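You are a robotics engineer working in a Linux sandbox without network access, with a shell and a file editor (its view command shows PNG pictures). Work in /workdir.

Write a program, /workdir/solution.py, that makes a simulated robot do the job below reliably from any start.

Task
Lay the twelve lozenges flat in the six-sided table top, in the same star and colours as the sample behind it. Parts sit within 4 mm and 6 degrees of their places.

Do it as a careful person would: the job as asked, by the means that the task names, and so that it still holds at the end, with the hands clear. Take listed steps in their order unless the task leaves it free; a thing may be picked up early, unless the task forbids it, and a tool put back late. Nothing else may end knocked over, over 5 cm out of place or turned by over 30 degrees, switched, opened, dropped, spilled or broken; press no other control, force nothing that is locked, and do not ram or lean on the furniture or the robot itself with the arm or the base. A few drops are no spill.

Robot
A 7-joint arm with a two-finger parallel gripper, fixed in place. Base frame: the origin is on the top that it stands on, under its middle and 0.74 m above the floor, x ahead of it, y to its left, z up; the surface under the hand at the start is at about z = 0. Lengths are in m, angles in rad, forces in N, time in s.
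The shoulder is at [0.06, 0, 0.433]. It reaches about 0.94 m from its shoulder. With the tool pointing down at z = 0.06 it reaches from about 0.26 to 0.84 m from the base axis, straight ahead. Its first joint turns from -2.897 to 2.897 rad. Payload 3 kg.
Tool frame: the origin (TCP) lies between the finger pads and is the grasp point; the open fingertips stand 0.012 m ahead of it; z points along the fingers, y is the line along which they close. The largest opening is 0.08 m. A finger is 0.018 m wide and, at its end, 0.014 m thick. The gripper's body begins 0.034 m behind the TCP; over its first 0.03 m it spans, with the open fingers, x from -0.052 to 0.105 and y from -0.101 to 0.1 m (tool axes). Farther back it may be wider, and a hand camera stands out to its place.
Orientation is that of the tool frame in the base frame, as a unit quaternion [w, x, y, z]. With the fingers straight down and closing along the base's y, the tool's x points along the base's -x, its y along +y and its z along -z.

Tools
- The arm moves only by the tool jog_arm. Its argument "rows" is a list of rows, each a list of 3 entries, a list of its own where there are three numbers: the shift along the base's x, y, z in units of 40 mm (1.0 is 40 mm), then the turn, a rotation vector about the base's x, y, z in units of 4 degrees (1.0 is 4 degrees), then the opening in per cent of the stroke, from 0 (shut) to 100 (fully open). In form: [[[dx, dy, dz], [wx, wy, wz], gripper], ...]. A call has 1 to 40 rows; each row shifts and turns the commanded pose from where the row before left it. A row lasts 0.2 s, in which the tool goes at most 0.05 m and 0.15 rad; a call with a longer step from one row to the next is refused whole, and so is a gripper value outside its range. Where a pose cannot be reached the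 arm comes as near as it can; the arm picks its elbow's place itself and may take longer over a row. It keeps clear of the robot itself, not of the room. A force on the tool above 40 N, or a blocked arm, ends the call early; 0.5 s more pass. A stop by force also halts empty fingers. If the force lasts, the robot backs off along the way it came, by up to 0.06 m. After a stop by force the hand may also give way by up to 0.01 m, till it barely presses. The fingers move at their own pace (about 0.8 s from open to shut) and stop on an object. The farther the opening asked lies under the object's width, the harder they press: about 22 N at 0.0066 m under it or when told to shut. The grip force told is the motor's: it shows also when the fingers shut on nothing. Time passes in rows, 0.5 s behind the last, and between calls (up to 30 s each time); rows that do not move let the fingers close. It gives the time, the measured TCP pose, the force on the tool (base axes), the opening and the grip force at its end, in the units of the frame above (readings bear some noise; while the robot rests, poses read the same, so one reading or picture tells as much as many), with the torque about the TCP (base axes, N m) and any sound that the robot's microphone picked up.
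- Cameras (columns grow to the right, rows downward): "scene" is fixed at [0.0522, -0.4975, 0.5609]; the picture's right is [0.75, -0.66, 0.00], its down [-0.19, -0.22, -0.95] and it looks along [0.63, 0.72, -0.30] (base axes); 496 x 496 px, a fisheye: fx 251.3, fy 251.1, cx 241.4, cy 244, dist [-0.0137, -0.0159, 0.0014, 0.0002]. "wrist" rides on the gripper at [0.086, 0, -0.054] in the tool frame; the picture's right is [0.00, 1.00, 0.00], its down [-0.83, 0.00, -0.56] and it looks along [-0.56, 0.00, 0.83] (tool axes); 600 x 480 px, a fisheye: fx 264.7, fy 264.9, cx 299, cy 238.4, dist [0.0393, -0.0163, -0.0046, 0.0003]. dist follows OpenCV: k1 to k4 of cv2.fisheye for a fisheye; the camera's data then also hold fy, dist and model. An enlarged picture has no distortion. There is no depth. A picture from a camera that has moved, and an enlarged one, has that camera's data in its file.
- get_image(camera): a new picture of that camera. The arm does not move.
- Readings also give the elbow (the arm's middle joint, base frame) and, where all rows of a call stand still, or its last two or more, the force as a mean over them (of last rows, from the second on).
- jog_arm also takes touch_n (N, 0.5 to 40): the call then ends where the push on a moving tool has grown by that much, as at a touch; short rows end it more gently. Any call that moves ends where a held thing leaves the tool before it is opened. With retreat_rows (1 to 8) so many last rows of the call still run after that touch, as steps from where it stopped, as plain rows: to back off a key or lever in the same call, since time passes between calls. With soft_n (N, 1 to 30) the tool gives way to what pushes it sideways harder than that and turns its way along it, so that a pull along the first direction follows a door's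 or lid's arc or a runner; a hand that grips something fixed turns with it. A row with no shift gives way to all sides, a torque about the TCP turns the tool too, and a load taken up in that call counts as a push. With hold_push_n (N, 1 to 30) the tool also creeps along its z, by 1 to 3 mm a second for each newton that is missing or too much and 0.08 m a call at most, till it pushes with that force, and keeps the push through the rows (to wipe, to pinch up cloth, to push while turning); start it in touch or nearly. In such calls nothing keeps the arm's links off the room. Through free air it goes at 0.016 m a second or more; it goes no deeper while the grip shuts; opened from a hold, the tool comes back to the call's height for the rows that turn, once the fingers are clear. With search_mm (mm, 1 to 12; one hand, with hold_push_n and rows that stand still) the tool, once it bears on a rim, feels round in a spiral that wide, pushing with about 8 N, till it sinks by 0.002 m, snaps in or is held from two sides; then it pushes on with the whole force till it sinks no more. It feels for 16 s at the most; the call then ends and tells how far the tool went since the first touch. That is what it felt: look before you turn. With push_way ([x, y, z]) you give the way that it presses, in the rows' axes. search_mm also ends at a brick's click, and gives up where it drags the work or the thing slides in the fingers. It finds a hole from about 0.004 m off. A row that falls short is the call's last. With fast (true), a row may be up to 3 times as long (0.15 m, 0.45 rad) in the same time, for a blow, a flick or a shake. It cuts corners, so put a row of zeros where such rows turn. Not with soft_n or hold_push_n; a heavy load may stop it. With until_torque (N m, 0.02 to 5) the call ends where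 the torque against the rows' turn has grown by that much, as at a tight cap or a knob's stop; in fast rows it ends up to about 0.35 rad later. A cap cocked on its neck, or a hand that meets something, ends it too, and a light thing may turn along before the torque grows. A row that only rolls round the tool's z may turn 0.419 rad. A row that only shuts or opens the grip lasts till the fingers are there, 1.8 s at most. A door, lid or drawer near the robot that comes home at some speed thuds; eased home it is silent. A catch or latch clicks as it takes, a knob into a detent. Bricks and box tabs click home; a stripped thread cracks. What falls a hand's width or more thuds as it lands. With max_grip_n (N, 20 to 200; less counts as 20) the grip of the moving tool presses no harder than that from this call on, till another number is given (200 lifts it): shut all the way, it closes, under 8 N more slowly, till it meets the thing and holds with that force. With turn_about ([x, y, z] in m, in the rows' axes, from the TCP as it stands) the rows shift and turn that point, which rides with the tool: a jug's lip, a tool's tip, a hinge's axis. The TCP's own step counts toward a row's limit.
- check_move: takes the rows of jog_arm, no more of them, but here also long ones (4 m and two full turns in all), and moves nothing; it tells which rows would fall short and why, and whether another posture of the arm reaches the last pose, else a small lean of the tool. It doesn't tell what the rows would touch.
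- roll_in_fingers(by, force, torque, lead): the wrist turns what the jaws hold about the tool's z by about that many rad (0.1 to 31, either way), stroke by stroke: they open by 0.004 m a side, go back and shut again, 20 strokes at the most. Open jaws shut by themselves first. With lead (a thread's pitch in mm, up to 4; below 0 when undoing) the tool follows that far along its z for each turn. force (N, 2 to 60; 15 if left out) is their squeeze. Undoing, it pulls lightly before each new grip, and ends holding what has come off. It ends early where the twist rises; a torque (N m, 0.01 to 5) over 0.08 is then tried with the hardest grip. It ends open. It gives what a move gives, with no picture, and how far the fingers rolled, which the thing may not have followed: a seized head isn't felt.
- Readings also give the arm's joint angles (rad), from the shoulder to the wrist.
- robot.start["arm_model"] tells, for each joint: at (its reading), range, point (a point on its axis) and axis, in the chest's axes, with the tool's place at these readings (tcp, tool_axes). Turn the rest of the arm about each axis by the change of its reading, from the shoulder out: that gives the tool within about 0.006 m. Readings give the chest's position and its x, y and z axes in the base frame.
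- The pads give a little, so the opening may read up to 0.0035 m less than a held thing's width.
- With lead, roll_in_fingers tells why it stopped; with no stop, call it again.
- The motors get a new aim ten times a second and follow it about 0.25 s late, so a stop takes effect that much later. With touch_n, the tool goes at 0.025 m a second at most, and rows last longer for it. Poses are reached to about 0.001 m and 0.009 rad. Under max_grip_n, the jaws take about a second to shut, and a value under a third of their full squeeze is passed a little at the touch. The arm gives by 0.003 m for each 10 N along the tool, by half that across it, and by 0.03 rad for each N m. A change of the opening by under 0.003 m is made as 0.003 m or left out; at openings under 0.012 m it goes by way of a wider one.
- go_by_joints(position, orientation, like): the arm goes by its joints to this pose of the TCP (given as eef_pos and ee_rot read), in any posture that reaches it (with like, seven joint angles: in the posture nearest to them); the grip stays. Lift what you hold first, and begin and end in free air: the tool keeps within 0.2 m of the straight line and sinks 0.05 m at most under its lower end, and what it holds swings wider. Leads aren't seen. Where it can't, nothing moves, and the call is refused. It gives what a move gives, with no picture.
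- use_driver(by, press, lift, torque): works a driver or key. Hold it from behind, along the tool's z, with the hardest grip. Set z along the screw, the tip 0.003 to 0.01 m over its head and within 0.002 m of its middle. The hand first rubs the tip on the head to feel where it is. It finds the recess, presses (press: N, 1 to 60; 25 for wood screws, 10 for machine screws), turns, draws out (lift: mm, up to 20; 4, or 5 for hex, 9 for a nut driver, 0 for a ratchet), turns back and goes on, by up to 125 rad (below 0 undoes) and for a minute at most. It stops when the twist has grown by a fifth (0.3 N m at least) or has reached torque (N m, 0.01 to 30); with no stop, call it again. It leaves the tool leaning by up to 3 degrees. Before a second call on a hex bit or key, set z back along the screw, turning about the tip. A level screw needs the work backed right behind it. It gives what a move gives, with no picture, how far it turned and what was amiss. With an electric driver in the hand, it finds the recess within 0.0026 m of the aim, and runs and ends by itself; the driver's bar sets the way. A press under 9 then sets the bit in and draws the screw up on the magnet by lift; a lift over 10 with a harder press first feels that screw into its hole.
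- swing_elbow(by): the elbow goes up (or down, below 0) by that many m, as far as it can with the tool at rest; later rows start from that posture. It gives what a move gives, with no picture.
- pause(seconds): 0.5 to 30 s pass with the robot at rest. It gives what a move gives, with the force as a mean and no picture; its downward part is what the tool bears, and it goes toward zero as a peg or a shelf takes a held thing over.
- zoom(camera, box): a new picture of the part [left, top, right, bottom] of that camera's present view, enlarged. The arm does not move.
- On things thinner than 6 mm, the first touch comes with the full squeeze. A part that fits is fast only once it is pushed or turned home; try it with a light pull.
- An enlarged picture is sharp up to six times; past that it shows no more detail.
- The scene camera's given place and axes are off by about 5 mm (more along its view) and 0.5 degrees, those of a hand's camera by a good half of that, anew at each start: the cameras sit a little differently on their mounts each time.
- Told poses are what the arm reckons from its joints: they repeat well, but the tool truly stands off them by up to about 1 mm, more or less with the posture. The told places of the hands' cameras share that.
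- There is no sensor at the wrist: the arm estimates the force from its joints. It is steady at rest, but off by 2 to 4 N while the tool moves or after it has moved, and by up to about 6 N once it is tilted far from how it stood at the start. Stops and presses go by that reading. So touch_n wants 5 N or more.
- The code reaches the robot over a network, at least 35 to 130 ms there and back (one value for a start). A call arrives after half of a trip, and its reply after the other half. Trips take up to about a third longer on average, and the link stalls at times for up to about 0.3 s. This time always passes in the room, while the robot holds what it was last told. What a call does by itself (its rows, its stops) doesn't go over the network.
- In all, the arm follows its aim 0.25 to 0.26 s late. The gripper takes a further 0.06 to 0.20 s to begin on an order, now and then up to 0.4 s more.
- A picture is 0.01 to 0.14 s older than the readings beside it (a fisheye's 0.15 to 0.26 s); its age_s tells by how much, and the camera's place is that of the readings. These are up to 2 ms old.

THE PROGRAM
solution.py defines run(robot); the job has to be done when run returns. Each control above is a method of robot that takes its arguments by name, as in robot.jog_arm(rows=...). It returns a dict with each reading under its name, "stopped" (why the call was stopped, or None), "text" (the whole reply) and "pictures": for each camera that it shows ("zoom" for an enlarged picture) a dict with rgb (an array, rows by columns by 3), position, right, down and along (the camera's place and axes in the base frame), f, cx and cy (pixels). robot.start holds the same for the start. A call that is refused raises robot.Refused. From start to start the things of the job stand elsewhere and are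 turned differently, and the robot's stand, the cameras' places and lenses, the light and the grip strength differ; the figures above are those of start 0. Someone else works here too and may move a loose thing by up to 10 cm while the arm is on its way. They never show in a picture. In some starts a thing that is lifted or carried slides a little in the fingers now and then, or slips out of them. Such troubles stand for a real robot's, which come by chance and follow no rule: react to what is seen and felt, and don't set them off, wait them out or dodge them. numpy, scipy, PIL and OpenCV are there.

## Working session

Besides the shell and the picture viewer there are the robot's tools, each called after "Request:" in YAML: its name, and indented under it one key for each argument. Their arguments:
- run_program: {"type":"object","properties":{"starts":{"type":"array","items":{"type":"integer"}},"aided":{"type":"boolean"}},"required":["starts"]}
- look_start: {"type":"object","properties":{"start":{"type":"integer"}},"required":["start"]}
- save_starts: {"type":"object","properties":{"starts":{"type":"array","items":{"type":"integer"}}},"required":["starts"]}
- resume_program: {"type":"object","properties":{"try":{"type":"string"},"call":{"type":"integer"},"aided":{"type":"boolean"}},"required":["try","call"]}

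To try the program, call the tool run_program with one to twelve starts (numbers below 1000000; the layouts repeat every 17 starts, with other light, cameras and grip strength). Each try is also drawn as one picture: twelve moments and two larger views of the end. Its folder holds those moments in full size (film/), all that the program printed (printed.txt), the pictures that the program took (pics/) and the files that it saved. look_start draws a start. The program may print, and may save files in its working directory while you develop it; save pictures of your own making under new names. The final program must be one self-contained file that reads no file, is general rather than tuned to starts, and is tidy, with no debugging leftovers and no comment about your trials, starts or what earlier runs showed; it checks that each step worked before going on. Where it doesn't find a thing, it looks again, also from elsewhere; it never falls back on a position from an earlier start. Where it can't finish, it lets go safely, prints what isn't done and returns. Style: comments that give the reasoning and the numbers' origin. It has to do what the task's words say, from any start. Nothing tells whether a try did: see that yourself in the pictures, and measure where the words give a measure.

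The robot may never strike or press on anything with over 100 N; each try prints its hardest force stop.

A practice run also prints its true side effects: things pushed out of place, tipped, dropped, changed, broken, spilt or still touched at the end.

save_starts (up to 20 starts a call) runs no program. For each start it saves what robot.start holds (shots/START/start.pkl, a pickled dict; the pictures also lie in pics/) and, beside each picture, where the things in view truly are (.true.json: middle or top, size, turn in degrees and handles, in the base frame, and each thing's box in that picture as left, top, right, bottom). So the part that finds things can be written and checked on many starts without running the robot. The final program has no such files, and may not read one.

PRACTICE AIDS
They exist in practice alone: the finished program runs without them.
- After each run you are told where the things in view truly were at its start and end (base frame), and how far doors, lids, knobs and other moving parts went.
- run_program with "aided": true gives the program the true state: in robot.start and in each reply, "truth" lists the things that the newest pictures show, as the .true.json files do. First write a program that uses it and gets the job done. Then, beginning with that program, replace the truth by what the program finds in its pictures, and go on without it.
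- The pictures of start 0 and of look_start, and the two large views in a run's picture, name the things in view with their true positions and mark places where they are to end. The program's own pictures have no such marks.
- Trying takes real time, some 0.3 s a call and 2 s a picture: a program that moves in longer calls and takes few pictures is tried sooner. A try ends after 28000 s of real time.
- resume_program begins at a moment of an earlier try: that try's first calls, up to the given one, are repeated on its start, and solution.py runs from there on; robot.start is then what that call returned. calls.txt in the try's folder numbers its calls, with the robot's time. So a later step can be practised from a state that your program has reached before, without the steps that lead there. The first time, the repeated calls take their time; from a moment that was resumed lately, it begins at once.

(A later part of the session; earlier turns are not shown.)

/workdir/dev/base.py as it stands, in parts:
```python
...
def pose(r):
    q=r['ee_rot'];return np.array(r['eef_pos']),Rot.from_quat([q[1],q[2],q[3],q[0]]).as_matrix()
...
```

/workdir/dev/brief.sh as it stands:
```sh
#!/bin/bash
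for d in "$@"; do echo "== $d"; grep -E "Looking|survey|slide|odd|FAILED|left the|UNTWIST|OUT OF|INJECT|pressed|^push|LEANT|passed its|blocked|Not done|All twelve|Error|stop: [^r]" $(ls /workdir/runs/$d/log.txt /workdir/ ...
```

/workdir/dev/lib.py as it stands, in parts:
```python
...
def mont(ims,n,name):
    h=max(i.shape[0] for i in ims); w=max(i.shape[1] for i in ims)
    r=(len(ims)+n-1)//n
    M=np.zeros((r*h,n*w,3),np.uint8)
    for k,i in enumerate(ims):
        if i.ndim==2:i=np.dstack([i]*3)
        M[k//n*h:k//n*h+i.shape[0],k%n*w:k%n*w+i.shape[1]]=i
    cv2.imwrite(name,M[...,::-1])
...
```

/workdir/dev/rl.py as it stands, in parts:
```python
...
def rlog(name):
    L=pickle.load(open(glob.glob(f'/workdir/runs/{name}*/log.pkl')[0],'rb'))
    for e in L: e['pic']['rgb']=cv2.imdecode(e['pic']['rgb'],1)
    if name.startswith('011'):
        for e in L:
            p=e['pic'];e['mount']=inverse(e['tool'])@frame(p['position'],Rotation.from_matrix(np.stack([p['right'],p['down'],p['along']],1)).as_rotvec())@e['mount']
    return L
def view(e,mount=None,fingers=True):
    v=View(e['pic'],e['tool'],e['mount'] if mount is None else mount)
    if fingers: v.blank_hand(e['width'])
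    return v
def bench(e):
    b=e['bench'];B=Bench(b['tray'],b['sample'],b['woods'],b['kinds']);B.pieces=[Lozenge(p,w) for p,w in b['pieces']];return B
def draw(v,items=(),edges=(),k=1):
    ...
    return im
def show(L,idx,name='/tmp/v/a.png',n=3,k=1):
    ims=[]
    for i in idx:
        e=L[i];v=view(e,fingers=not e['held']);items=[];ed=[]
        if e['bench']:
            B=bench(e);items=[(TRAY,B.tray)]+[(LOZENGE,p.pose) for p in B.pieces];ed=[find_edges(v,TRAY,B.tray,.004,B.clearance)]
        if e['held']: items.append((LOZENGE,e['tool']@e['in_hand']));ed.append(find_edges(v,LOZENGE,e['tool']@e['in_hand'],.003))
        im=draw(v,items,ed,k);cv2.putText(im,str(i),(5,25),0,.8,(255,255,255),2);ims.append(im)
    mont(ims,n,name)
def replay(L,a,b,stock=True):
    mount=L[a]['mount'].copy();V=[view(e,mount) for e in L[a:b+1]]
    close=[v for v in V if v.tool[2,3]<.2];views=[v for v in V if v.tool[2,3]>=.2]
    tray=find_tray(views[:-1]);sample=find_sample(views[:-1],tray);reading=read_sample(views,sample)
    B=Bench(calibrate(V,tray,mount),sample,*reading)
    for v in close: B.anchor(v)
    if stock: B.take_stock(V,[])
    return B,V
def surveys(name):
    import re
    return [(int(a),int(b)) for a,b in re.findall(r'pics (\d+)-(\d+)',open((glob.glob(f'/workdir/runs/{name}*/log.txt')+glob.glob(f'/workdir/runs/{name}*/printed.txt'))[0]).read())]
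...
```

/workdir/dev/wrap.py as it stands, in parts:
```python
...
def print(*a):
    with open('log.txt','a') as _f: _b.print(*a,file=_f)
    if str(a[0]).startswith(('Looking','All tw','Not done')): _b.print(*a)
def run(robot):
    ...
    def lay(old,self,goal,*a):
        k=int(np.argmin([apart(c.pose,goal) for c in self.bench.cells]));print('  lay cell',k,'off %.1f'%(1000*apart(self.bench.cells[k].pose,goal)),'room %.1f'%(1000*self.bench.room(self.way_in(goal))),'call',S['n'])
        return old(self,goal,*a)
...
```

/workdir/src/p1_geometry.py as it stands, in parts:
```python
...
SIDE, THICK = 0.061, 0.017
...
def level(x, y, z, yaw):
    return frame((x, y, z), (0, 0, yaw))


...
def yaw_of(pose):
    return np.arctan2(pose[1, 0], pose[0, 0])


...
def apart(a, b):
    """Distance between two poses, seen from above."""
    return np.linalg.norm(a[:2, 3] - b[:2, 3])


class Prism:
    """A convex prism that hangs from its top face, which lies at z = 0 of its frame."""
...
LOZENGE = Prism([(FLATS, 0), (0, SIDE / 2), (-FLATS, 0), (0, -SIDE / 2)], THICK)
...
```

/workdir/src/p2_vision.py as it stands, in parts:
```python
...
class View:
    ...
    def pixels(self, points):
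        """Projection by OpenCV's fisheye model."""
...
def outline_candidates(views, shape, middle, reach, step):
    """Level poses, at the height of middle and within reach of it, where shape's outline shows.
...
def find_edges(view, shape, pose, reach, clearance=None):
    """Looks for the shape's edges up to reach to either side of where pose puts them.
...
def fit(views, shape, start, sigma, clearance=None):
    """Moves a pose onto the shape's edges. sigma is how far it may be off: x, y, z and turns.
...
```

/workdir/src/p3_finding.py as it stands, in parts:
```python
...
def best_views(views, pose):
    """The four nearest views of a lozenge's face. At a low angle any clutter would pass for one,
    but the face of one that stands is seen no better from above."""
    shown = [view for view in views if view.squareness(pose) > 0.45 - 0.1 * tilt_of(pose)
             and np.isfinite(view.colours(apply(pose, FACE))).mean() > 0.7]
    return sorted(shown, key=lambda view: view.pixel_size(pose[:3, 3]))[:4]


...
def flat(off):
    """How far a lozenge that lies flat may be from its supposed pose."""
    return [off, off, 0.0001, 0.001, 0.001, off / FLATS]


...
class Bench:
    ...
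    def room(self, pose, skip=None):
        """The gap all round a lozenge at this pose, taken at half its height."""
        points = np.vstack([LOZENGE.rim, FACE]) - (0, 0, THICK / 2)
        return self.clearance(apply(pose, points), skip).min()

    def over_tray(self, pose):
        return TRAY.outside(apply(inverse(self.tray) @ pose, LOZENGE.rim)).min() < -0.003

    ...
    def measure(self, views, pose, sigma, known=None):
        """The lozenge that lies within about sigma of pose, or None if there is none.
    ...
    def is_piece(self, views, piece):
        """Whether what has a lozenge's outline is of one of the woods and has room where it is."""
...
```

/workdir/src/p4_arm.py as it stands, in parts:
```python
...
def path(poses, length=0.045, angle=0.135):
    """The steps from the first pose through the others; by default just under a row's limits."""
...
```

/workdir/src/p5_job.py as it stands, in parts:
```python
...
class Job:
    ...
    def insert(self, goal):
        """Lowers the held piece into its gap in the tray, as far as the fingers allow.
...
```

Request:
run_program:
  starts: [64,66,67,68,1001,2002,3003,4004,5005,6006,7007,8008]

```text
start 64: the program ran to its end; ended at 406 s after 330 calls; force stops 0; side effects: none; picture: runs/029_start64/film.png
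truly, at the start (base frame, m): maple lozenge middle [0.235, 0.29, 0.009], turned -67.0 degrees; maple lozenge middle [0.346, -0.187, 0.009], turned 101.0 degrees; maple lozenge middle [0.539, 0.432, 0.009], turned -92.0 degrees; maple lozenge middle [0.132, -0.298, 0.009], turned -88.0 degrees; maple lozenge middle [0.493, 0.286, 0.009], turned -105.0 degrees; maple lozenge middle [0.267, -0.361, 0.009], turned -28.0 degrees; walnut lozenge middle [0.352, 0.295, 0.009], turned -16.0 degrees; cherry lozenge middle [0.472, -0.198, 0.009], turned -106.0 degrees; walnut lozenge middle [0.227, -0.189, 0.009], turned -109.0 degrees; cherry lozenge middle [0.385, 0.459, 0.009], turned 7.0 degrees; walnut lozenge middle [0.415, -0.376, 0.009], turned -119.0 degrees; cherry lozenge middle [0.275, 0.451, 0.009], turned -89.0 degrees; sample middle [0.659, -0.026, 0.144], turned -83.0 degrees; table top middle [0.355, 0.05, 0.01], turned -90.0 degrees
truly, at the end (base frame, m): maple lozenge middle [0.435, 0.097, 0.017], turned -60.0 degrees; maple lozenge middle [0.273, 0.003, 0.017], turned 120.0 degrees; maple lozenge middle [0.435, 0.003, 0.017], turned -120.0 degrees; maple lozenge middle [0.354, 0.144, 0.017], turned 0.0 degrees; maple lozenge middle [0.354, -0.043, 0.017], turned 180.0 degrees; maple lozenge middle [0.273, 0.097, 0.017], turned 60.0 degrees; walnut lozenge middle [0.381, 0.003, 0.017], turned -61.0 degrees; cherry lozenge middle [0.407, 0.05, 0.017], turned 0.0 degrees; walnut lozenge middle [0.3, 0.05, 0.017], turned 1.0 degrees; cherry lozenge middle [0.327, 0.097, 0.017], turned -60.0 degrees; walnut lozenge middle [0.38, 0.096, 0.017], turned -120.0 degrees; cherry lozenge middle [0.327, 0.003, 0.017], turned -120.0 degrees; table top middle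 [0.354, 0.05, 0.01], turned -90.0 degrees; sample middle [0.659, -0.026, 0.144], turned -83.0 degrees
All twelve lozenges lie in their places.

start 66: the program ran to its end; ended at 430 s after 338 calls; force stops 0; side effects: none; picture: runs/029_start66/film.png
truly, at the start (base frame, m): maple lozenge middle [0.241, 0.297, 0.009], turned -86.0 degrees; maple lozenge middle [0.349, -0.181, 0.009], turned -18.0 degrees; maple lozenge middle [0.519, 0.437, 0.009], turned -122.0 degrees; maple lozenge middle [0.209, -0.341, 0.009], turned -123.0 degrees; maple lozenge middle [0.49, 0.296, 0.009], turned -105.0 degrees; maple lozenge middle [0.34, -0.323, 0.009], turned 2.0 degrees; walnut lozenge middle [0.365, 0.289, 0.009], turned -34.0 degrees; cherry lozenge middle [0.456, -0.197, 0.009], turned -96.0 degrees; walnut lozenge middle [0.212, -0.187, 0.009], turned -101.0 degrees; cherry lozenge middle [0.372, 0.472, 0.009], turned -43.0 degrees; walnut lozenge middle [0.55, -0.276, 0.009], turned -78.0 degrees; cherry lozenge middle [0.173, 0.433, 0.009], turned -96.0 degrees; sample middle [0.619, 0.019, 0.144], turned -89.0 degrees; table top middle [0.355, 0.05, 0.01], turned -90.0 degrees
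truly, at the end (base frame, m): maple lozenge middle [0.273, 0.097, 0.017], turned -120.0 degrees; maple lozenge middle [0.354, 0.143, 0.017], turned 0.0 degrees; maple lozenge middle [0.435, 0.003, 0.017], turned -120.0 degrees; maple lozenge middle [0.273, 0.003, 0.017], turned -60.0 degrees; maple lozenge middle [0.354, -0.044, 0.017], turned -180.0 degrees; maple lozenge middle [0.434, 0.096, 0.017], turned 120.0 degrees; walnut lozenge middle [0.38, 0.003, 0.017], turned -60.0 degrees; cherry lozenge middle [0.326, 0.096, 0.017], turned -60.0 degrees; walnut lozenge middle [0.38, 0.096, 0.017], turned 60.0 degrees; cherry lozenge middle [0.408, 0.05, 0.017], turned -180.0 degrees; walnut lozenge middle [0.3, 0.049, 0.017], turned 0.0 degrees; cherry lozenge middle [0.327, 0.003, 0.017], turned -120.0 degrees; sample middle [0.619, 0.019, 0.144], turned -89.0 degrees; table top middle [0.354, 0.05, 0.01], turned -90.0 degrees
All twelve lozenges lie in their places.

start 67: the program ran to its end; ended at 512 s after 425 calls; force stops 0; side effects: none; picture: runs/029_start67/film.png
truly, at the start (base frame, m): maple lozenge middle [0.141, 0.319, 0.009], turned -93.0 degrees; maple lozenge middle [0.345, -0.09, 0.009], turned -86.0 degrees; maple lozenge middle [0.467, 0.568, 0.009], turned -104.0 degrees; maple lozenge middle [0.219, -0.239, 0.009], turned -88.0 degrees; maple lozenge middle [0.505, 0.39, 0.009], turned -122.0 degrees; maple lozenge middle [0.32, -0.257, 0.009], turned -90.0 degrees; walnut lozenge middle [0.343, 0.384, 0.009], turned -4.0 degrees; cherry lozenge middle [0.443, -0.12, 0.009], turned -106.0 degrees; walnut lozenge middle [0.21, -0.111, 0.009], turned -101.0 degrees; cherry lozenge middle [0.348, 0.546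, 0.009], turned -9.0 degrees; walnut lozenge middle [0.457, -0.259, 0.009], turned -95.0 degrees; cherry lozenge middle [0.196, 0.564, 0.009], turned -134.0 degrees; sample middle [0.664, 0.061, 0.144], turned -94.0 degrees; table top middle [0.355, 0.15, 0.01], turned -90.0 degrees
truly, at the end (base frame, m): maple lozenge middle [0.434, 0.197, 0.017], turned 120.0 degrees; maple lozenge middle [0.354, 0.243, 0.017], turned 0.0 degrees; maple lozenge middle [0.273, 0.197, 0.017], turned -120.0 degrees; maple lozenge middle [0.273, 0.103, 0.017], turned -60.0 degrees; maple lozenge middle [0.435, 0.103, 0.017], turned -120.0 degrees; maple lozenge middle [0.354, 0.057, 0.017], turned 0.0 degrees; walnut lozenge middle [0.299, 0.151, 0.017], turned 0.0 degrees; cherry lozenge middle [0.327, 0.103, 0.017], turned -120.0 degrees; walnut lozenge middle [0.381, 0.196, 0.017], turned 60.0 degrees; cherry lozenge middle [0.407, 0.149, 0.017], turned -1.0 degrees; walnut lozenge middle [0.38, 0.103, 0.017], turned -60.0 degrees; cherry lozenge middle [0.326, 0.197, 0.017], turned -60.0 degrees; table top middle [0.354, 0.15, 0.01], turned -90.0 degrees; sample middle [0.664, 0.061, 0.144], turned -94.0 degrees
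Looking again: the lozenge sits too deep in the fingers.
All twelve lozenges lie in their places.

start 68: the program ran to its end; ended at 406 s after 349 calls; force stops 0; side effects: none; picture: runs/029_start68/film.png
truly, at the start (base frame, m): maple lozenge middle [0.389, 0.223, 0.009], turned -82.0 degrees; maple lozenge middle [0.247, -0.247, 0.009], turned -70.0 degrees; maple lozenge middle [0.806, 0.12, 0.009], turned -172.0 degrees; maple lozenge middle [0.034, -0.282, 0.009], turned -166.0 degrees; maple lozenge middle [0.678, 0.04, 0.009], turned -147.0 degrees; maple lozenge middle [0.143, -0.352, 0.009], turned 64.0 degrees; walnut lozenge middle [0.525, 0.148, 0.009], turned -47.0 degrees; cherry lozenge middle [0.467, -0.346, 0.009], turned -155.0 degrees; walnut lozenge middle [0.178, -0.157, 0.009], turned -141.0 degrees; cherry lozenge middle [0.706, 0.215, 0.009], turned -44.0 degrees; walnut lozenge middle [0.248, -0.445, 0.009], turned -143.0 degrees; cherry lozenge middle [0.544, 0.297, 0.009], turned -178.0 degrees; sample middle [0.703, -0.224, 0.144], turned -122.0 degrees; table top middle [0.428, -0.074, 0.01], turned -135.0 degrees
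truly, at the end (base frame, m): maple lozenge middle [0.403, 0.016, 0.017], turned -165.0 degrees; maple lozenge middle [0.451, -0.164, 0.017], turned 15.0 degrees; maple lozenge middle [0.517, -0.098, 0.017], turned -105.0 degrees; maple lozenge middle [0.494, -0.008, 0.017], turned -45.0 degrees; maple lozenge middle [0.337, -0.05, 0.017], turned -105.0 degrees; maple lozenge middle [0.361, -0.14, 0.017], turned 135.0 degrees; walnut lozenge middle [0.39, -0.036, 0.017], turned -46.0 degrees; cherry lozenge middle [0.375, -0.089, 0.017], turned -165.0 degrees; walnut lozenge middle [0.479, -0.06, 0.017], turned -165.0 degrees; cherry lozenge middle [0.465, -0.112, 0.017], turned -45.0 degrees; walnut lozenge middle [0.413, -0.126, 0.017], turned -105.0 degrees; cherry lozenge middle [0.441, -0.021, 0.017], turned 75.0 degrees; table top middle [0.427, -0.074, 0.01], turned -135.0 degrees; sample middle [0.703, -0.224, 0.144], turned -122.0 degrees
All twelve lozenges lie in their places.

start 1001: the program ran to its end; ended at 426 s after 359 calls; force stops 0; side effects: none; picture: runs/029_start1001/film.png
truly, at the start (base frame, m): maple lozenge middle [0.241, 0.297, 0.009], turned -86.0 degrees; maple lozenge middle [0.349, -0.181, 0.009], turned -18.0 degrees; maple lozenge middle [0.519, 0.436, 0.009], turned -122.0 degrees; maple lozenge middle [0.209, -0.341, 0.009], turned -123.0 degrees; maple lozenge middle [0.49, 0.296, 0.009], turned -105.0 degrees; maple lozenge middle [0.34, -0.323, 0.009], turned 2.0 degrees; walnut lozenge middle [0.365, 0.289, 0.009], turned -34.0 degrees; cherry lozenge middle [0.456, -0.197, 0.009], turned -96.0 degrees; walnut lozenge middle [0.212, -0.187, 0.009], turned -101.0 degrees; cherry lozenge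 middle [0.372, 0.472, 0.009], turned -43.0 degrees; walnut lozenge middle [0.55, -0.276, 0.009], turned -78.0 degrees; cherry lozenge middle [0.173, 0.433, 0.009], turned -96.0 degrees; sample middle [0.619, 0.019, 0.144], turned -89.0 degrees; table top middle [0.355, 0.05, 0.01], turned -90.0 degrees
truly, at the end (base frame, m): maple lozenge middle [0.274, 0.096, 0.017], turned -120.0 degrees; maple lozenge middle [0.355, 0.143, 0.017], turned 0.0 degrees; maple lozenge middle [0.436, 0.003, 0.017], turned -120.0 degrees; maple lozenge middle [0.274, 0.003, 0.017], turned -60.0 degrees; maple lozenge middle [0.355, -0.044, 0.017], turned -180.0 degrees; maple lozenge middle [0.436, 0.096, 0.017], turned 120.0 degrees; walnut lozenge middle [0.381, 0.004, 0.017], turned -59.0 degrees; cherry lozenge middle [0.327, 0.097, 0.017], turned -60.0 degrees; walnut lozenge middle [0.381, 0.097, 0.017], turned 60.0 degrees; cherry lozenge middle [0.408, 0.051, 0.017], turned 179.0 degrees; walnut lozenge middle [0.301, 0.05, 0.017], turned 0.0 degrees; cherry lozenge middle [0.328, 0.003, 0.017], turned -119.0 degrees; sample middle [0.619, 0.019, 0.144], turned -89.0 degrees; table top middle [0.355, 0.05, 0.01], turned -90.0 degrees
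All twelve lozenges lie in their places.

start 2002: the program ran to its end; ended at 537 s after 415 calls; force stops 0; side effects: none; picture: runs/029_start2002/film.png
truly, at the start (base frame, m): maple lozenge middle [0.235, 0.29, 0.009], turned -67.0 degrees; maple lozenge middle [0.346, -0.187, 0.009], turned 101.0 degrees; maple lozenge middle [0.539, 0.432, 0.009], turned -92.0 degrees; maple lozenge middle [0.132, -0.298, 0.009], turned -88.0 degrees; maple lozenge middle [0.493, 0.286, 0.009], turned -105.0 degrees; maple lozenge middle [0.267, -0.361, 0.009], turned -28.0 degrees; walnut lozenge middle [0.352, 0.295, 0.009], turned -16.0 degrees; cherry lozenge middle [0.472, -0.198, 0.009], turned -106.0 degrees; walnut lozenge middle [0.227, -0.189, 0.009], turned -109.0 degrees; cherry lozenge middle [0.385, 0.459, 0.009], turned 7.0 degrees; walnut lozenge middle [0.415, -0.376, 0.009], turned -119.0 degrees; cherry lozenge middle [0.275, 0.451, 0.009], turned -89.0 degrees; sample middle [0.659, -0.026, 0.144], turned -83.0 degrees; table top middle [0.355, 0.05, 0.01], turned -90.0 degrees
truly, at the end (base frame, m): maple lozenge middle [0.436, 0.096, 0.017], turned -60.0 degrees; maple lozenge middle [0.274, 0.003, 0.017], turned 120.0 degrees; maple lozenge middle [0.436, 0.003, 0.017], turned -120.0 degrees; maple lozenge middle [0.355, 0.143, 0.017], turned 0.0 degrees; maple lozenge middle [0.354, -0.043, 0.017], turned 180.0 degrees; maple lozenge middle [0.274, 0.097, 0.017], turned 60.0 degrees; walnut lozenge middle [0.381, 0.003, 0.017], turned -60.0 degrees; cherry lozenge middle [0.41, 0.05, 0.017], turned -1.0 degrees; walnut lozenge middle [0.301, 0.05, 0.017], turned 0.0 degrees; cherry lozenge middle [0.328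, 0.097, 0.017], turned -60.0 degrees; walnut lozenge middle [0.382, 0.097, 0.017], turned -120.0 degrees; cherry lozenge middle [0.327, 0.003, 0.017], turned -120.0 degrees; table top middle [0.355, 0.05, 0.01], turned -90.0 degrees; sample middle [0.659, -0.026, 0.144], turned -83.0 degrees
Looking again: the fingers do not hold a lozenge.
Looking again: the fingers do not hold a lozenge.
All twelve lozenges lie in their places.

start 3003: the program ran to its end; ended at 595 s after 451 calls; force stops 0; side effects: none; picture: runs/029_start3003/film.png
truly, at the start (base frame, m): maple lozenge middle [0.229, 0.346, 0.009], turned -61.0 degrees; maple lozenge middle [0.35, -0.15, 0.009], turned -25.0 degrees; maple lozenge middle [0.558, 0.489, 0.009], turned -145.0 degrees; maple lozenge middle [0.198, -0.306, 0.009], turned -117.0 degrees; maple lozenge middle [0.463, 0.343, 0.009], turned -92.0 degrees; maple lozenge middle [0.327, -0.302, 0.009], turned -13.0 degrees; walnut lozenge middle [0.353, 0.35, 0.009], turned -18.0 degrees; cherry lozenge middle [0.457, -0.183, 0.009], turned -92.0 degrees; walnut lozenge middle [0.196, -0.149, 0.009], turned -93.0 degrees; cherry lozenge middle [0.367, 0.48, 0.009], turned -16.0 degrees; walnut lozenge middle [0.553, -0.213, 0.009], turned -76.0 degrees; cherry lozenge middle [0.116, 0.423, 0.009], turned -96.0 degrees
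truly, at the end (base frame, m): maple lozenge middle [0.274, 0.147, 0.017], turned -120.0 degrees; maple lozenge middle [0.436, 0.146, 0.017], turned 120.0 degrees; maple lozenge middle [0.273, 0.054, 0.017], turned 120.0 degrees; maple lozenge middle [0.355, 0.007, 0.017], turned 0.0 degrees; maple lozenge middle [0.435, 0.054, 0.017], turned -120.0 degrees; maple lozenge middle [0.355, 0.194, 0.017], turned 0.0 degrees; walnut lozenge middle [0.382, 0.053, 0.017], turned -61.0 degrees; cherry lozenge middle [0.328, 0.147, 0.017], turned -61.0 degrees; walnut lozenge middle [0.381, 0.146, 0.017], turned -120.0 degrees; cherry lozenge middle [0.409, 0.1, 0.017], turned 0.0 degrees; walnut lozenge middle [0.301, 0.101, 0.017], turned 0.0 degrees; cherry lozenge middle [0.327, 0.053, 0.017], turned -120.0 degrees; table top middle [0.355, 0.1, 0.01], turned -90.0 degrees; sample middle [0.657, 0.207, 0.144], turned -89.0 degrees
Looking again: the fingers do not hold a lozenge.
Looking again: the fingers do not hold a lozenge.
Looking again: the fingers do not hold a lozenge.
All twelve lozenges lie in their places.

start 4004: the program ran to its end; ended at 458 s after 379 calls; force stops 0; side effects: none; picture: runs/029_start4004/film.png
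truly, at the start (base frame, m): maple lozenge middle [0.213, 0.195, 0.009], turned -39.0 degrees; maple lozenge middle [0.344, -0.287, 0.009], turned -97.0 degrees; maple lozenge middle [0.494, 0.365, 0.009], turned -119.0 degrees; maple lozenge middle [0.125, -0.431, 0.009], turned -93.0 degrees; maple lozenge middle [0.49, 0.201, 0.009], turned -93.0 degrees; maple lozenge middle [0.3, -0.445, 0.009], turned -26.0 degrees; walnut lozenge middle [0.375, 0.182, 0.009], turned -28.0 degrees; cherry lozenge middle [0.496, -0.26, 0.009], turned 175.0 degrees; walnut lozenge middle [0.129, -0.219, 0.009], turned -93.0 degrees; cherry lozenge middle [0.365, 0.381, 0.009], turned 5.0 degrees; walnut lozenge middle [0.457, -0.405, 0.009], turned -51.0 degrees; cherry lozenge middle [0.199, 0.346, 0.009], turned -134.0 degrees; carpenter pencil middle [0.74, 0.457, 0.004], turned -90.0 degrees
truly, at the end (base frame, m): maple lozenge middle [0.436, -0.096, 0.017], turned 60.0 degrees; maple lozenge middle [0.354, 0.044, 0.017], turned 0.0 degrees; maple lozenge middle [0.355, -0.143, 0.017], turned -180.0 degrees; maple lozenge middle [0.274, -0.096, 0.017], turned -60.0 degrees; maple lozenge middle [0.435, -0.003, 0.017], turned -60.0 degrees; maple lozenge middle [0.273, -0.003, 0.017], turned 60.0 degrees; walnut lozenge middle [0.382, -0.002, 0.017], turned -120.0 degrees; cherry lozenge middle [0.327, -0.097, 0.017], turned -120.0 degrees; walnut lozenge middle [0.38, -0.096, 0.017], turned -60.0 degrees; cherry lozenge middle [0.407, -0.05, 0.017], turned 0.0 degrees; walnut lozenge middle [0.3, -0.05, 0.017], turned 0.0 degrees; cherry lozenge middle [0.328, -0.004, 0.017], turned 120.0 degrees; table top middle [0.354, -0.05, 0.01], turned -90.0 degrees; sample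 middle [0.678, -0.123, 0.144], turned -90.0 degrees
Looking again: a lozenge is not where it was expected.
All twelve lozenges lie in their places.

start 5005: the program ran to its end; ended at 431 s after 364 calls; force stops 0; side effects: none; picture: runs/029_start5005/film.png
truly, at the start (base frame, m): maple lozenge middle [0.23, 0.239, 0.009], turned -61.0 degrees; maple lozenge middle [0.35, -0.25, 0.009], turned -25.0 degrees; maple lozenge middle [0.522, 0.415, 0.009], turned -144.0 degrees; maple lozenge middle [0.172, -0.397, 0.009], turned -77.0 degrees; maple lozenge middle [0.46, 0.251, 0.009], turned -115.0 degrees; maple lozenge middle [0.326, -0.409, 0.009], turned 26.0 degrees; walnut lozenge middle [0.35, 0.25, 0.009], turned -25.0 degrees; cherry lozenge middle [0.462, -0.236, 0.009], turned -95.0 degrees; walnut lozenge middle [0.202, -0.241, 0.009], turned -78.0 degrees; cherry lozenge middle [0.369, 0.433, 0.009], turned -20.0 degrees; walnut lozenge middle [0.551, -0.249, 0.009], turned -84.0 degrees; cherry lozenge middle [0.145, 0.396, 0.009], turned -135.0 degrees; table top middle [0.355, 0.0, 0.01], turned -90.0 degrees; sample middle [0.644, 0.061, 0.144], turned -91.0 degrees
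truly, at the end (base frame, m): maple lozenge middle [0.436, -0.046, 0.017], turned -121.0 degrees; maple lozenge middle [0.355, -0.094, 0.017], turned 0.0 degrees; maple lozenge middle [0.274, -0.047, 0.017], turned 120.0 degrees; maple lozenge middle [0.356, 0.093, 0.017], turned 0.0 degrees; maple lozenge middle [0.275, 0.047, 0.017], turned -120.0 degrees; maple lozenge middle [0.437, 0.046, 0.017], turned 120.0 degrees; walnut lozenge middle [0.382, 0.047, 0.017], turned -120.0 degrees; cherry lozenge middle [0.329, 0.047, 0.017], turned -60.0 degrees; walnut lozenge middle [0.303, 0.0, 0.017], turned 0.0 degrees; cherry lozenge middle [0.41, 0.0, 0.017], turned 0.0 degrees; walnut lozenge middle [0.382, -0.047, 0.017], turned -61.0 degrees; cherry lozenge middle [0.329, -0.047, 0.017], turned 60.0 degrees; sample middle [0.644, 0.061, 0.144], turned -91.0 degrees; table top middle [0.355, 0.0, 0.01], turned -90.0 degrees
All twelve lozenges lie in their places.

start 6006: the program ran to its end; ended at 1510 s after 847 calls; force stops 0; side effects: none; picture: runs/029_start6006/film.png
truly, at the start (base frame, m): maple lozenge middle [0.214, 0.195, 0.009], turned -49.0 degrees; maple lozenge middle [0.35, -0.281, 0.009], turned 7.0 degrees; maple lozenge middle [0.524, 0.356, 0.009], turned -101.0 degrees; maple lozenge middle [0.138, -0.424, 0.009], turned -122.0 degrees; maple lozenge middle [0.492, 0.213, 0.009], turned -93.0 degrees; maple lozenge middle [0.338, -0.454, 0.009], turned -9.0 degrees; walnut lozenge middle [0.38, 0.204, 0.009], turned -28.0 degrees; cherry lozenge middle [0.454, -0.312, 0.009], turned -93.0 degrees; walnut lozenge middle [0.214, -0.286, 0.009], turned -102.0 degrees; cherry lozenge middle [0.385, 0.352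, 0.009], turned -41.0 degrees; walnut lozenge middle [0.569, -0.389, 0.009], turned -85.0 degrees; cherry lozenge middle [0.172, 0.355, 0.009], turned -97.0 degrees; sample middle [0.665, -0.101, 0.144], turned -97.0 degrees; table top middle [0.355, -0.05, 0.01], turned -90.0 degrees
truly, at the end (base frame, m): maple lozenge middle [0.153, 0.183, 0.009], turned -50.0 degrees; maple lozenge middle [0.355, -0.144, 0.017], turned 0.0 degrees; maple lozenge middle [0.274, -0.004, 0.017], turned -120.0 degrees; maple lozenge middle [0.274, -0.097, 0.017], turned -60.0 degrees; maple lozenge middle [0.436, -0.003, 0.017], turned -60.0 degrees; maple lozenge middle [0.354, 0.043, 0.017], turned 0.0 degrees; walnut lozenge middle [0.381, -0.097, 0.017], turned -60.0 degrees; cherry lozenge middle [0.328, -0.004, 0.017], turned -61.0 degrees; walnut lozenge middle [0.3, -0.051, 0.017], turned 0.0 degrees; cherry lozenge middle [0.409, -0.051, 0.017], turned -179.0 degrees; walnut lozenge middle [0.382, -0.003, 0.017], turned -120.0 degrees; cherry lozenge middle [0.328, -0.097, 0.017], turned -120.0 degrees; table top middle [0.354, -0.05, 0.01], turned -90.0 degrees; sample middle [0.665, -0.101, 0.144], turned -97.0 degrees
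Looking again: a lozenge is not where it was expected.
Looking again: the fingers did not meet the lozenge's top.
Looking again: the fingers did not meet the lozenge's top.
Looking again: the fingers did not meet the lozenge's top.
Looking again: the fingers did not meet the lozenge's top.
Not done: 1 of the twelve places are not filled.

start 7007: the program ran to its end; ended at 403 s after 330 calls; force stops 0; side effects: none; picture: runs/029_start7007/film.png
truly, at the start (base frame, m): maple lozenge middle [0.156, 0.297, 0.009], turned -79.0 degrees; maple lozenge middle [0.35, -0.2, 0.009], turned -25.0 degrees; maple lozenge middle [0.507, 0.44, 0.009], turned -112.0 degrees; maple lozenge middle [0.159, -0.342, 0.009], turned -129.0 degrees; maple lozenge middle [0.462, 0.291, 0.009], turned -110.0 degrees; maple lozenge middle [0.334, -0.341, 0.009], turned -34.0 degrees; walnut lozenge middle [0.33, 0.302, 0.009], turned -14.0 degrees; cherry lozenge middle [0.46, -0.218, 0.009], turned -91.0 degrees; walnut lozenge middle [0.203, -0.2, 0.009], turned -88.0 degrees; cherry lozenge middle [0.385, 0.469, 0.009], turned 99.0 degrees; walnut lozenge middle [0.552, -0.209, 0.009], turned -99.0 degrees; cherry lozenge middle [0.183, 0.446, 0.009], turned -130.0 degrees; sample middle [0.635, 0.144, 0.144], turned -90.0 degrees; table top middle [0.355, 0.05, 0.01], turned -90.0 degrees
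truly, at the end (base frame, m): maple lozenge middle [0.435, 0.097, 0.017], turned 120.0 degrees; maple lozenge middle [0.353, 0.143, 0.017], turned 0.0 degrees; maple lozenge middle [0.273, 0.097, 0.017], turned -120.0 degrees; maple lozenge middle [0.273, 0.003, 0.017], turned -60.0 degrees; maple lozenge middle [0.354, -0.043, 0.017], turned 179.0 degrees; maple lozenge middle [0.435, 0.003, 0.017], turned 60.0 degrees; walnut lozenge middle [0.299, 0.05, 0.017], turned 0.0 degrees; cherry lozenge middle [0.407, 0.049, 0.017], turned -1.0 degrees; walnut lozenge middle [0.38, 0.097, 0.017], turned 61.0 degrees; cherry lozenge middle [0.326, 0.004, 0.017], turned 60.0 degrees; walnut lozenge middle [0.38, 0.004, 0.017], turned -60.0 degrees; cherry lozenge middle [0.326, 0.097, 0.017], turned 120.0 degrees; sample middle [0.635, 0.144, 0.144], turned -90.0 degrees; table top middle [0.354, 0.05, 0.01], turned -90.0 degrees
All twelve lozenges lie in their places.

start 8008: the program ran to its end; ended at 583 s after 443 calls; force stops 0; side effects: none; picture: runs/029_start8008/film.png
truly, at the start (base frame, m): maple lozenge middle [0.242, 0.345, 0.009], turned -88.0 degrees; maple lozenge middle [0.35, -0.15, 0.009], turned -25.0 degrees; maple lozenge middle [0.589, 0.404, 0.009], turned -135.0 degrees; maple lozenge middle [0.244, -0.334, 0.009], turned -103.0 degrees; maple lozenge middle [0.468, 0.379, 0.009], turned -85.0 degrees; maple lozenge middle [0.35, -0.285, 0.009], turned -8.0 degrees; walnut lozenge middle [0.35, 0.35, 0.009], turned -25.0 degrees; cherry lozenge middle [0.456, -0.165, 0.009], turned -97.0 degrees; walnut lozenge middle [0.22, -0.186, 0.009], turned -95.0 degrees; cherry lozenge middle [0.359, 0.514, 0.009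], turned -35.0 degrees; walnut lozenge middle [0.56, -0.193, 0.009], turned -68.0 degrees; cherry lozenge middle [0.115, 0.382, 0.009], turned -112.0 degrees; table top middle [0.355, 0.1, 0.01], turned -90.0 degrees
truly, at the end (base frame, m): maple lozenge middle [0.354, 0.007, 0.017], turned -180.0 degrees; maple lozenge middle [0.354, 0.193, 0.017], turned 0.0 degrees; maple lozenge middle [0.435, 0.147, 0.017], turned 120.0 degrees; maple lozenge middle [0.273, 0.053, 0.017], turned -60.0 degrees; maple lozenge middle [0.435, 0.054, 0.017], turned -120.0 degrees; maple lozenge middle [0.273, 0.146, 0.017], turned 60.0 degrees; walnut lozenge middle [0.38, 0.147, 0.017], turned -120.0 degrees; cherry lozenge middle [0.326, 0.147, 0.017], turned -61.0 degrees; walnut lozenge middle [0.299, 0.1, 0.017], turned 0.0 degrees; cherry lozenge middle [0.408, 0.1, 0.017], turned 0.0 degrees; walnut lozenge middle [0.381, 0.054, 0.017], turned -60.0 degrees; cherry lozenge middle [0.327, 0.053, 0.017], turned -120.0 degrees; table top middle [0.354, 0.1, 0.01], turned -90.0 degrees; sample middle [0.648, 0.067, 0.144], turned -76.0 degrees
Looking again: a lozenge is not where it was expected.
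Looking again: the move was cut short.
Looking again: the fingers do not hold a lozenge.
All twelve lozenges lie in their places.
```

```bash
cd /workdir; dev/brief.sh 029_start6006 | cut -c1-125 | head -40; grep -B4 -m1 "not where" runs/029_start6006/log.txt | cut -c1-150; grep -B3 -m1 "did not meet" runs/029_start6006/log.txt | cut -c1-150
```

```text
== 029_start6006
survey 0 pics 0-10 call 28 t=41 pieces 12 [6, 3, 3] open 12 minsup 0.99
slide by 3.4 tilt 0 call 118
      pressed: wanted [-0.8, -5.3] went [0.1, -3.1, -0.2] force [-0.2, 6.9, 6.9]
Looking again: a lozenge is not where it was expected.
survey 0 pics 39-49 call 193 t=240 pieces 11 [5, 3, 3] open 7 minsup 0.99
survey 1 pics 50-60 call 223 t=311 pieces 11 [5, 3, 3] open 7 minsup 0.99
survey 2 pics 61-72 call 256 t=389 pieces 11 [5, 3, 3] open 7 minsup 0.94
survey 3 pics 73-84 call 288 t=464 pieces 11 [3, 3, 5] open 7 minsup 1.00
survey 4 pics 85-96 call 320 t=538 pieces 11 [3, 3, 5] open 7 minsup 0.98
survey 5 pics 97-108 call 353 t=615 pieces 11 [5, 3, 3] open 7 minsup 0.94
survey 0 pics 139-149 call 514 t=838 pieces 11 [5, 3, 3] open 1 minsup 0.89
survey 1 pics 150-160 call 544 t=909 pieces 12 [5, 4, 3] open 1 minsup 0.88
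   odd piece wood 1 [433.8, -97.9, 23.2] yaw 60.5 tilt 5.6 sup 0.88 
slide by 35.0 tilt 6 call 544
Looking again: the fingers did not meet the lozenge's top.
survey 2 pics 162-173 call 587 t=983 pieces 11 [5, 3, 3] open 1 minsup 0.90
survey 3 pics 174-185 call 619 t=1058 pieces 12 [3, 4, 5] open 1 minsup 0.83
   odd piece wood 1 [434.3, -97.3, 25.0] yaw 59.7 tilt 0.0 sup 0.83 
survey 4 pics 186-197 call 651 t=1113 pieces 12 [3, 4, 5] open 1 minsup 0.87
   odd piece wood 1 [434.0, -98.0, 23.2] yaw 60.5 tilt 5.8 sup 0.87 
slide by 35.0 tilt 6 call 651
Looking again: the fingers did not meet the lozenge's top.
survey 5 pics 199-210 call 694 t=1190 pieces 11 [5, 3, 3] open 1 minsup 0.89
survey 6 pics 211-222 call 726 t=1265 pieces 12 [3, 4, 5] open 1 minsup 0.88
   odd piece wood 1 [433.8, -98.4, 23.1] yaw 60.2 tilt 6.5 sup 0.92 
slide by 35.0 tilt 6 call 726
Looking again: the fingers did not meet the lozenge's top.
survey 7 pics 224-235 call 768 t=1339 pieces 12 [3, 4, 5] open 1 minsup 0.87
   odd piece wood 1 [433.8, -98.0, 23.0] yaw 60.5 tilt 5.9 sup 0.87 
slide by 35.0 tilt 6 call 768
Looking again: the fingers did not meet the lozenge's top.
survey 8 pics 237-248 call 811 t=1422 pieces 11 [5, 3, 3] open 1 minsup 0.90
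survey 9 pics 249-260 call 843 t=1497 pieces 12 [5, 4, 3] open 1 minsup 0.79
   odd piece wood 1 [434.3, -97.3, 25.0] yaw 59.8 tilt 0.0 sup 0.79 
Not done: 1 of the twelve places are not filled.
      release miss [-0.3, -0.6, 0.4, 2.2, -3.4, 4.0] z 32.2
    recheck #37 [-0.6, -0.2, 0.1] yaw -0.5 sup [[1.0, 1.0]]  anchor [0.4, -0.5, 2.6, -1.4, -0.6, -0.1] j [0.52, -0.02, 2.68]
take wood 0 r 0.249 az 51 roll 110 lean 4 tips [0.0, 0.0, -8.1] call 159 t=188 checks 39
    recheck #38 [0.0, 0.0, 0.0] yaw 0.0 sup [[0.0, 0.15]]   j [0.6, 0.03, 2.66]
Looking again: a lozenge is not where it was expected.
slide by 35.0 tilt 6 call 544
     swing [-0.58, 0.13, 0.38, 2.74, -0.1, 0.52, 0.07] [-0.58, 0.13, 0.38, 2.74, -0.1, 0.53, 0.07]
    recheck #161 [1.5, -0.4, -2.7] yaw 1.3 sup [[1.0, 1.0]]  anchor [-0.5, 0.1, 1.2, -2.0, -0.5, 0.2] j [0.53, -0.03, 2.64]
Looking again: the fingers did not meet the lozenge's top.
```

```bash
cd /workdir/dev; export OMP_NUM_THREADS=1; cat > /tmp/v/d11.py <<'EOF'
import sys; sys.path.insert(0,'/workdir/dev')
from rl import *
name='029_start6006';L=rlog(name)
for a,b in surveys(name)[1:2]+surveys(name)[3:4]:
    B,V=replay(L,a,b,False);B.pieces=bench(L[b+1]).pieces
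    T=level(.153,.183,THICK,np.radians(-50))
    C=list(outline_candidates(V,LOZENGE,np.array([*B.tray[:2,3],THICK]),.66,.004))
    for i,c in enumerate(C):
        if apart(c,T)<.02: print('seed',i,(1000*c[:2,3]).round(),np.degrees(yaw_of(c)).round(),'over',B.over_tray(c),'room %.1f'%(1000*B.room(c)))
    bv=best_views(V,T);print(len(bv),fit(bv,LOZENGE,T,flat(.003),B.clearance)[1])
    p=B.measure(V,T,flat(.003))
    if p: print(p.support,p.uneven,np.linalg.norm(B.woods-p.tone,axis=1).round(2),'room %.1f'%(1000*B.room(p.pose)),'over',B.over_tray(p.pose),B.is_piece(V,p))
ims=[]
for v in bv:
    im=draw(v,[(LOZENGE,T)],[find_edges(v,LOZENGE,T,.002)],2);x,y=(2*v.pixels(T[None,:3,3])[0]).astype(int)
    im=np.pad(im,((200,200),(200,200),(0,0)));ims.append(im[y+50:y+350,x+50:x+350])
mont(ims,4,'/tmp/v/a.png')
EOF
python /tmp/v/d11.py
```

```text
seed 14 [154. 182.] 130.0 over False room 8.5
seed 127 [154. 182.] 35.0 over False room 8.5
3 (np.float64(0.25910920847882013), np.float64(0.7806050838274683))
0.7806050838274683 0.2425491228188223 [0.62 1.87 3.77] room 8.5 over False False
seed 18 [154. 182.] 130.0 over False room 8.5
seed 137 [154. 182.] 35.0 over False room 8.5
4 (np.float64(0.4), np.float64(0.7386162982781073))
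0.7386162982781073 0.18402852056533597 [0.45 1.8  3.57] room 8.5 over False False
```

View /tmp/v/a.png

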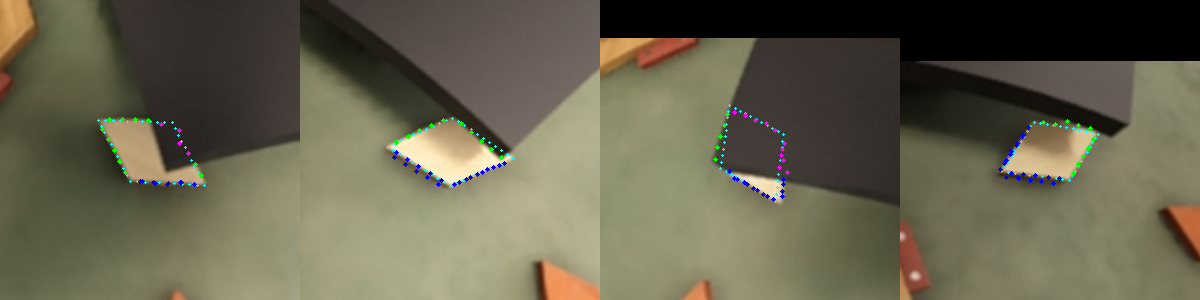

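```bash
cd /workdir/dev; export OMP_NUM_THREADS=1; cat > /tmp/v/d12.py <<'EOF'
import sys; sys.path.insert(0,'/workdir/dev')
from rl import *
ims=[]
for s in (0,1,2,3,4,5):
    im=cv2.cvtColor(cv2.imread(f'/workdir/shots/{s}/pics/000_scene.png'),cv2.COLOR_BGR2RGB);ims.append(cv2.resize(im,(330,330),interpolation=cv2.INTER_AREA))
mont(ims,6,'/tmp/v/b.png')
L=rlog('029_start6006');ims=[]
for i in range(39,45):
    e=L[i];v=view(e);im=v.lens['rgb'].copy();print(i,np.round(v.pose[:3,3],3))
    ims.append(im[:200])
mont(ims,3,'/tmp/v/a.png')
EOF
python /tmp/v/d12.py
```

```text
39 [0.109 0.286 0.405]
40 [0.254 0.216 0.405]
41 [0.338 0.08  0.405]
42 [ 0.338 -0.08   0.405]
43 [ 0.254 -0.215  0.406]
44 [ 0.111 -0.284  0.405]
```

View /tmp/v/a.png

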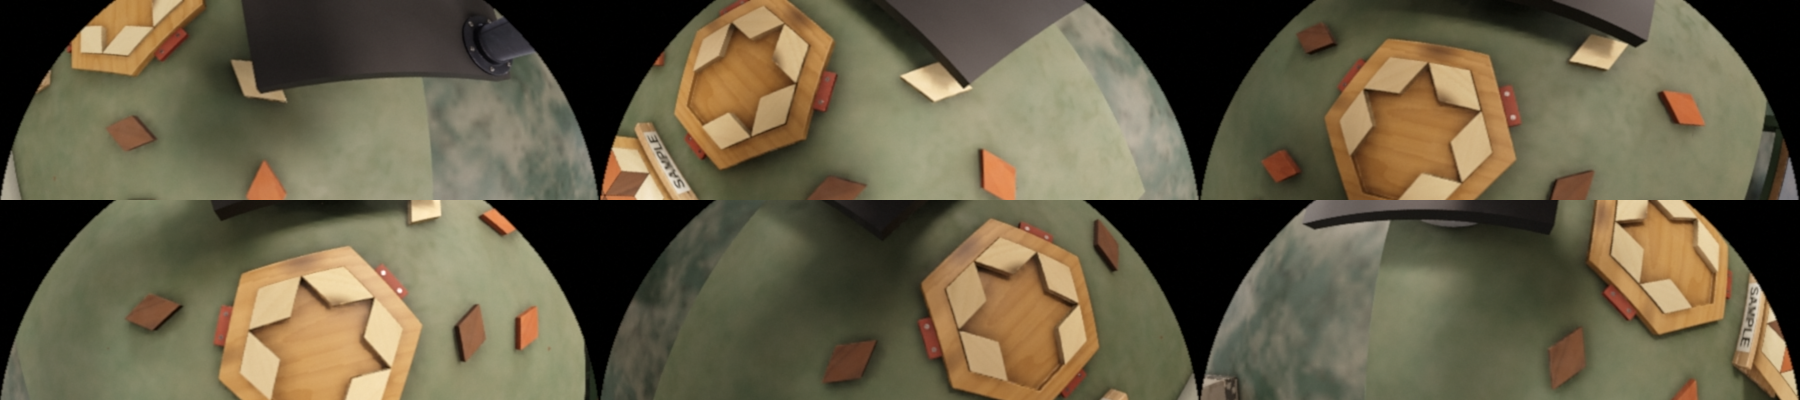

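View /tmp/v/b.png

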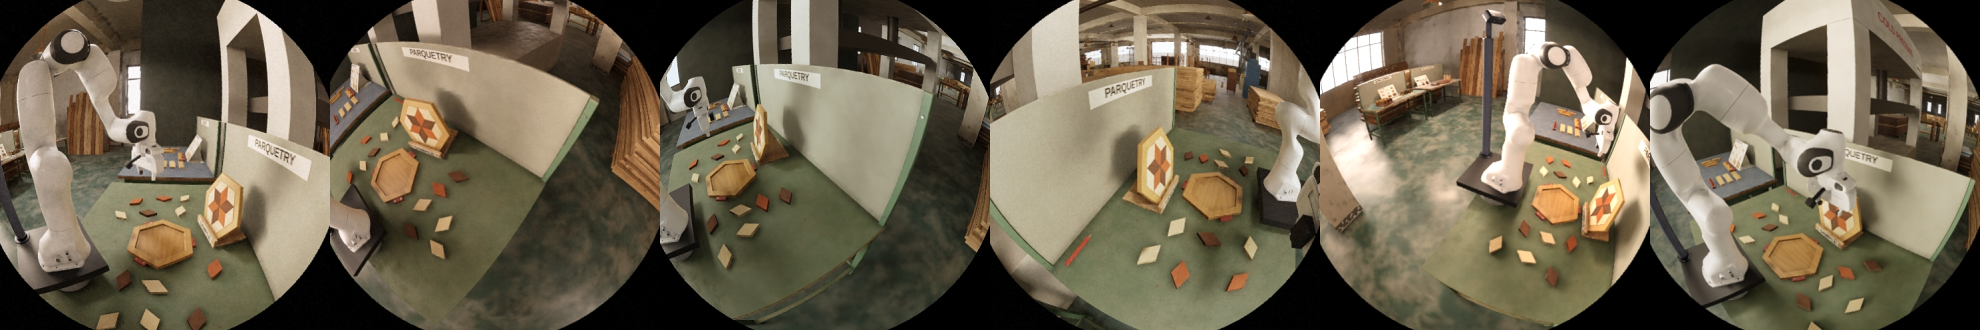

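```bash
cd /workdir/dev; export OMP_NUM_THREADS=1; cat > /tmp/v/d13.py <<'EOF'
import sys; sys.path.insert(0,'/workdir/dev')
from rl import *
from scipy.optimize import least_squares
L=rlog('029_start6006');V={i:view(L[i]) for i in range(39,45)}
def tri(obs):
    r=least_squares(lambda p:np.concatenate([V[i].pixels(p[None])[0]-q for i,q in obs]),[.15,.1,.1]);print(r.x.round(4),r.fun.round(1));return r.x
a=tri([(39,(258,92)),(40,(368,84)),(41,(446,40))])
b=tri([(42,(213,11)),(43,(283,36)),(44,(354,25))])
tri([(41,(436,47)),(42,(440,-10))][:1]+[(40,(365,87))])
c=tri([(44,(103,24)),(44,(103,24))]) if 0 else None
ims=[]
for name in ('029_start6006','029_start68','029_start4004','029_start7007','027_start65','029_start3003'):
    M=rlog(name);s=surveys(name)[-1][0]
    for i in (s,s+4):
        v=view(M[i]);im=v.lens['rgb'].copy()
        P=Prism([(a[0],a[1]),(-.25,a[1]),(-.25,-a[1]),(a[0],-a[1])],.02)
        for p in v.pixels(np.linspace(P.starts,P.ends,30).reshape(-1,3)+(0,0,a[2])): cv2.circle(im,tuple(p.round().astype(int).tolist()),1,(0,255,255),-1)
        ims.append(im[:120,60:540])
mont(ims,4,'/tmp/v/a.png')
EOF
python /tmp/v/d13.py
```

```text
[0.1453 0.2165 0.0926] [-0.2 -1.7  1.7  0.7 -0.8  1.2]
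[ 0.1487 -0.1298  0.0974] [ 0.6  1.9 -1.3 -2.8  0.9  1.1]
[0.1445 0.2157 0.0668] [-0.1 -1.1 -0.3  1. ]
```

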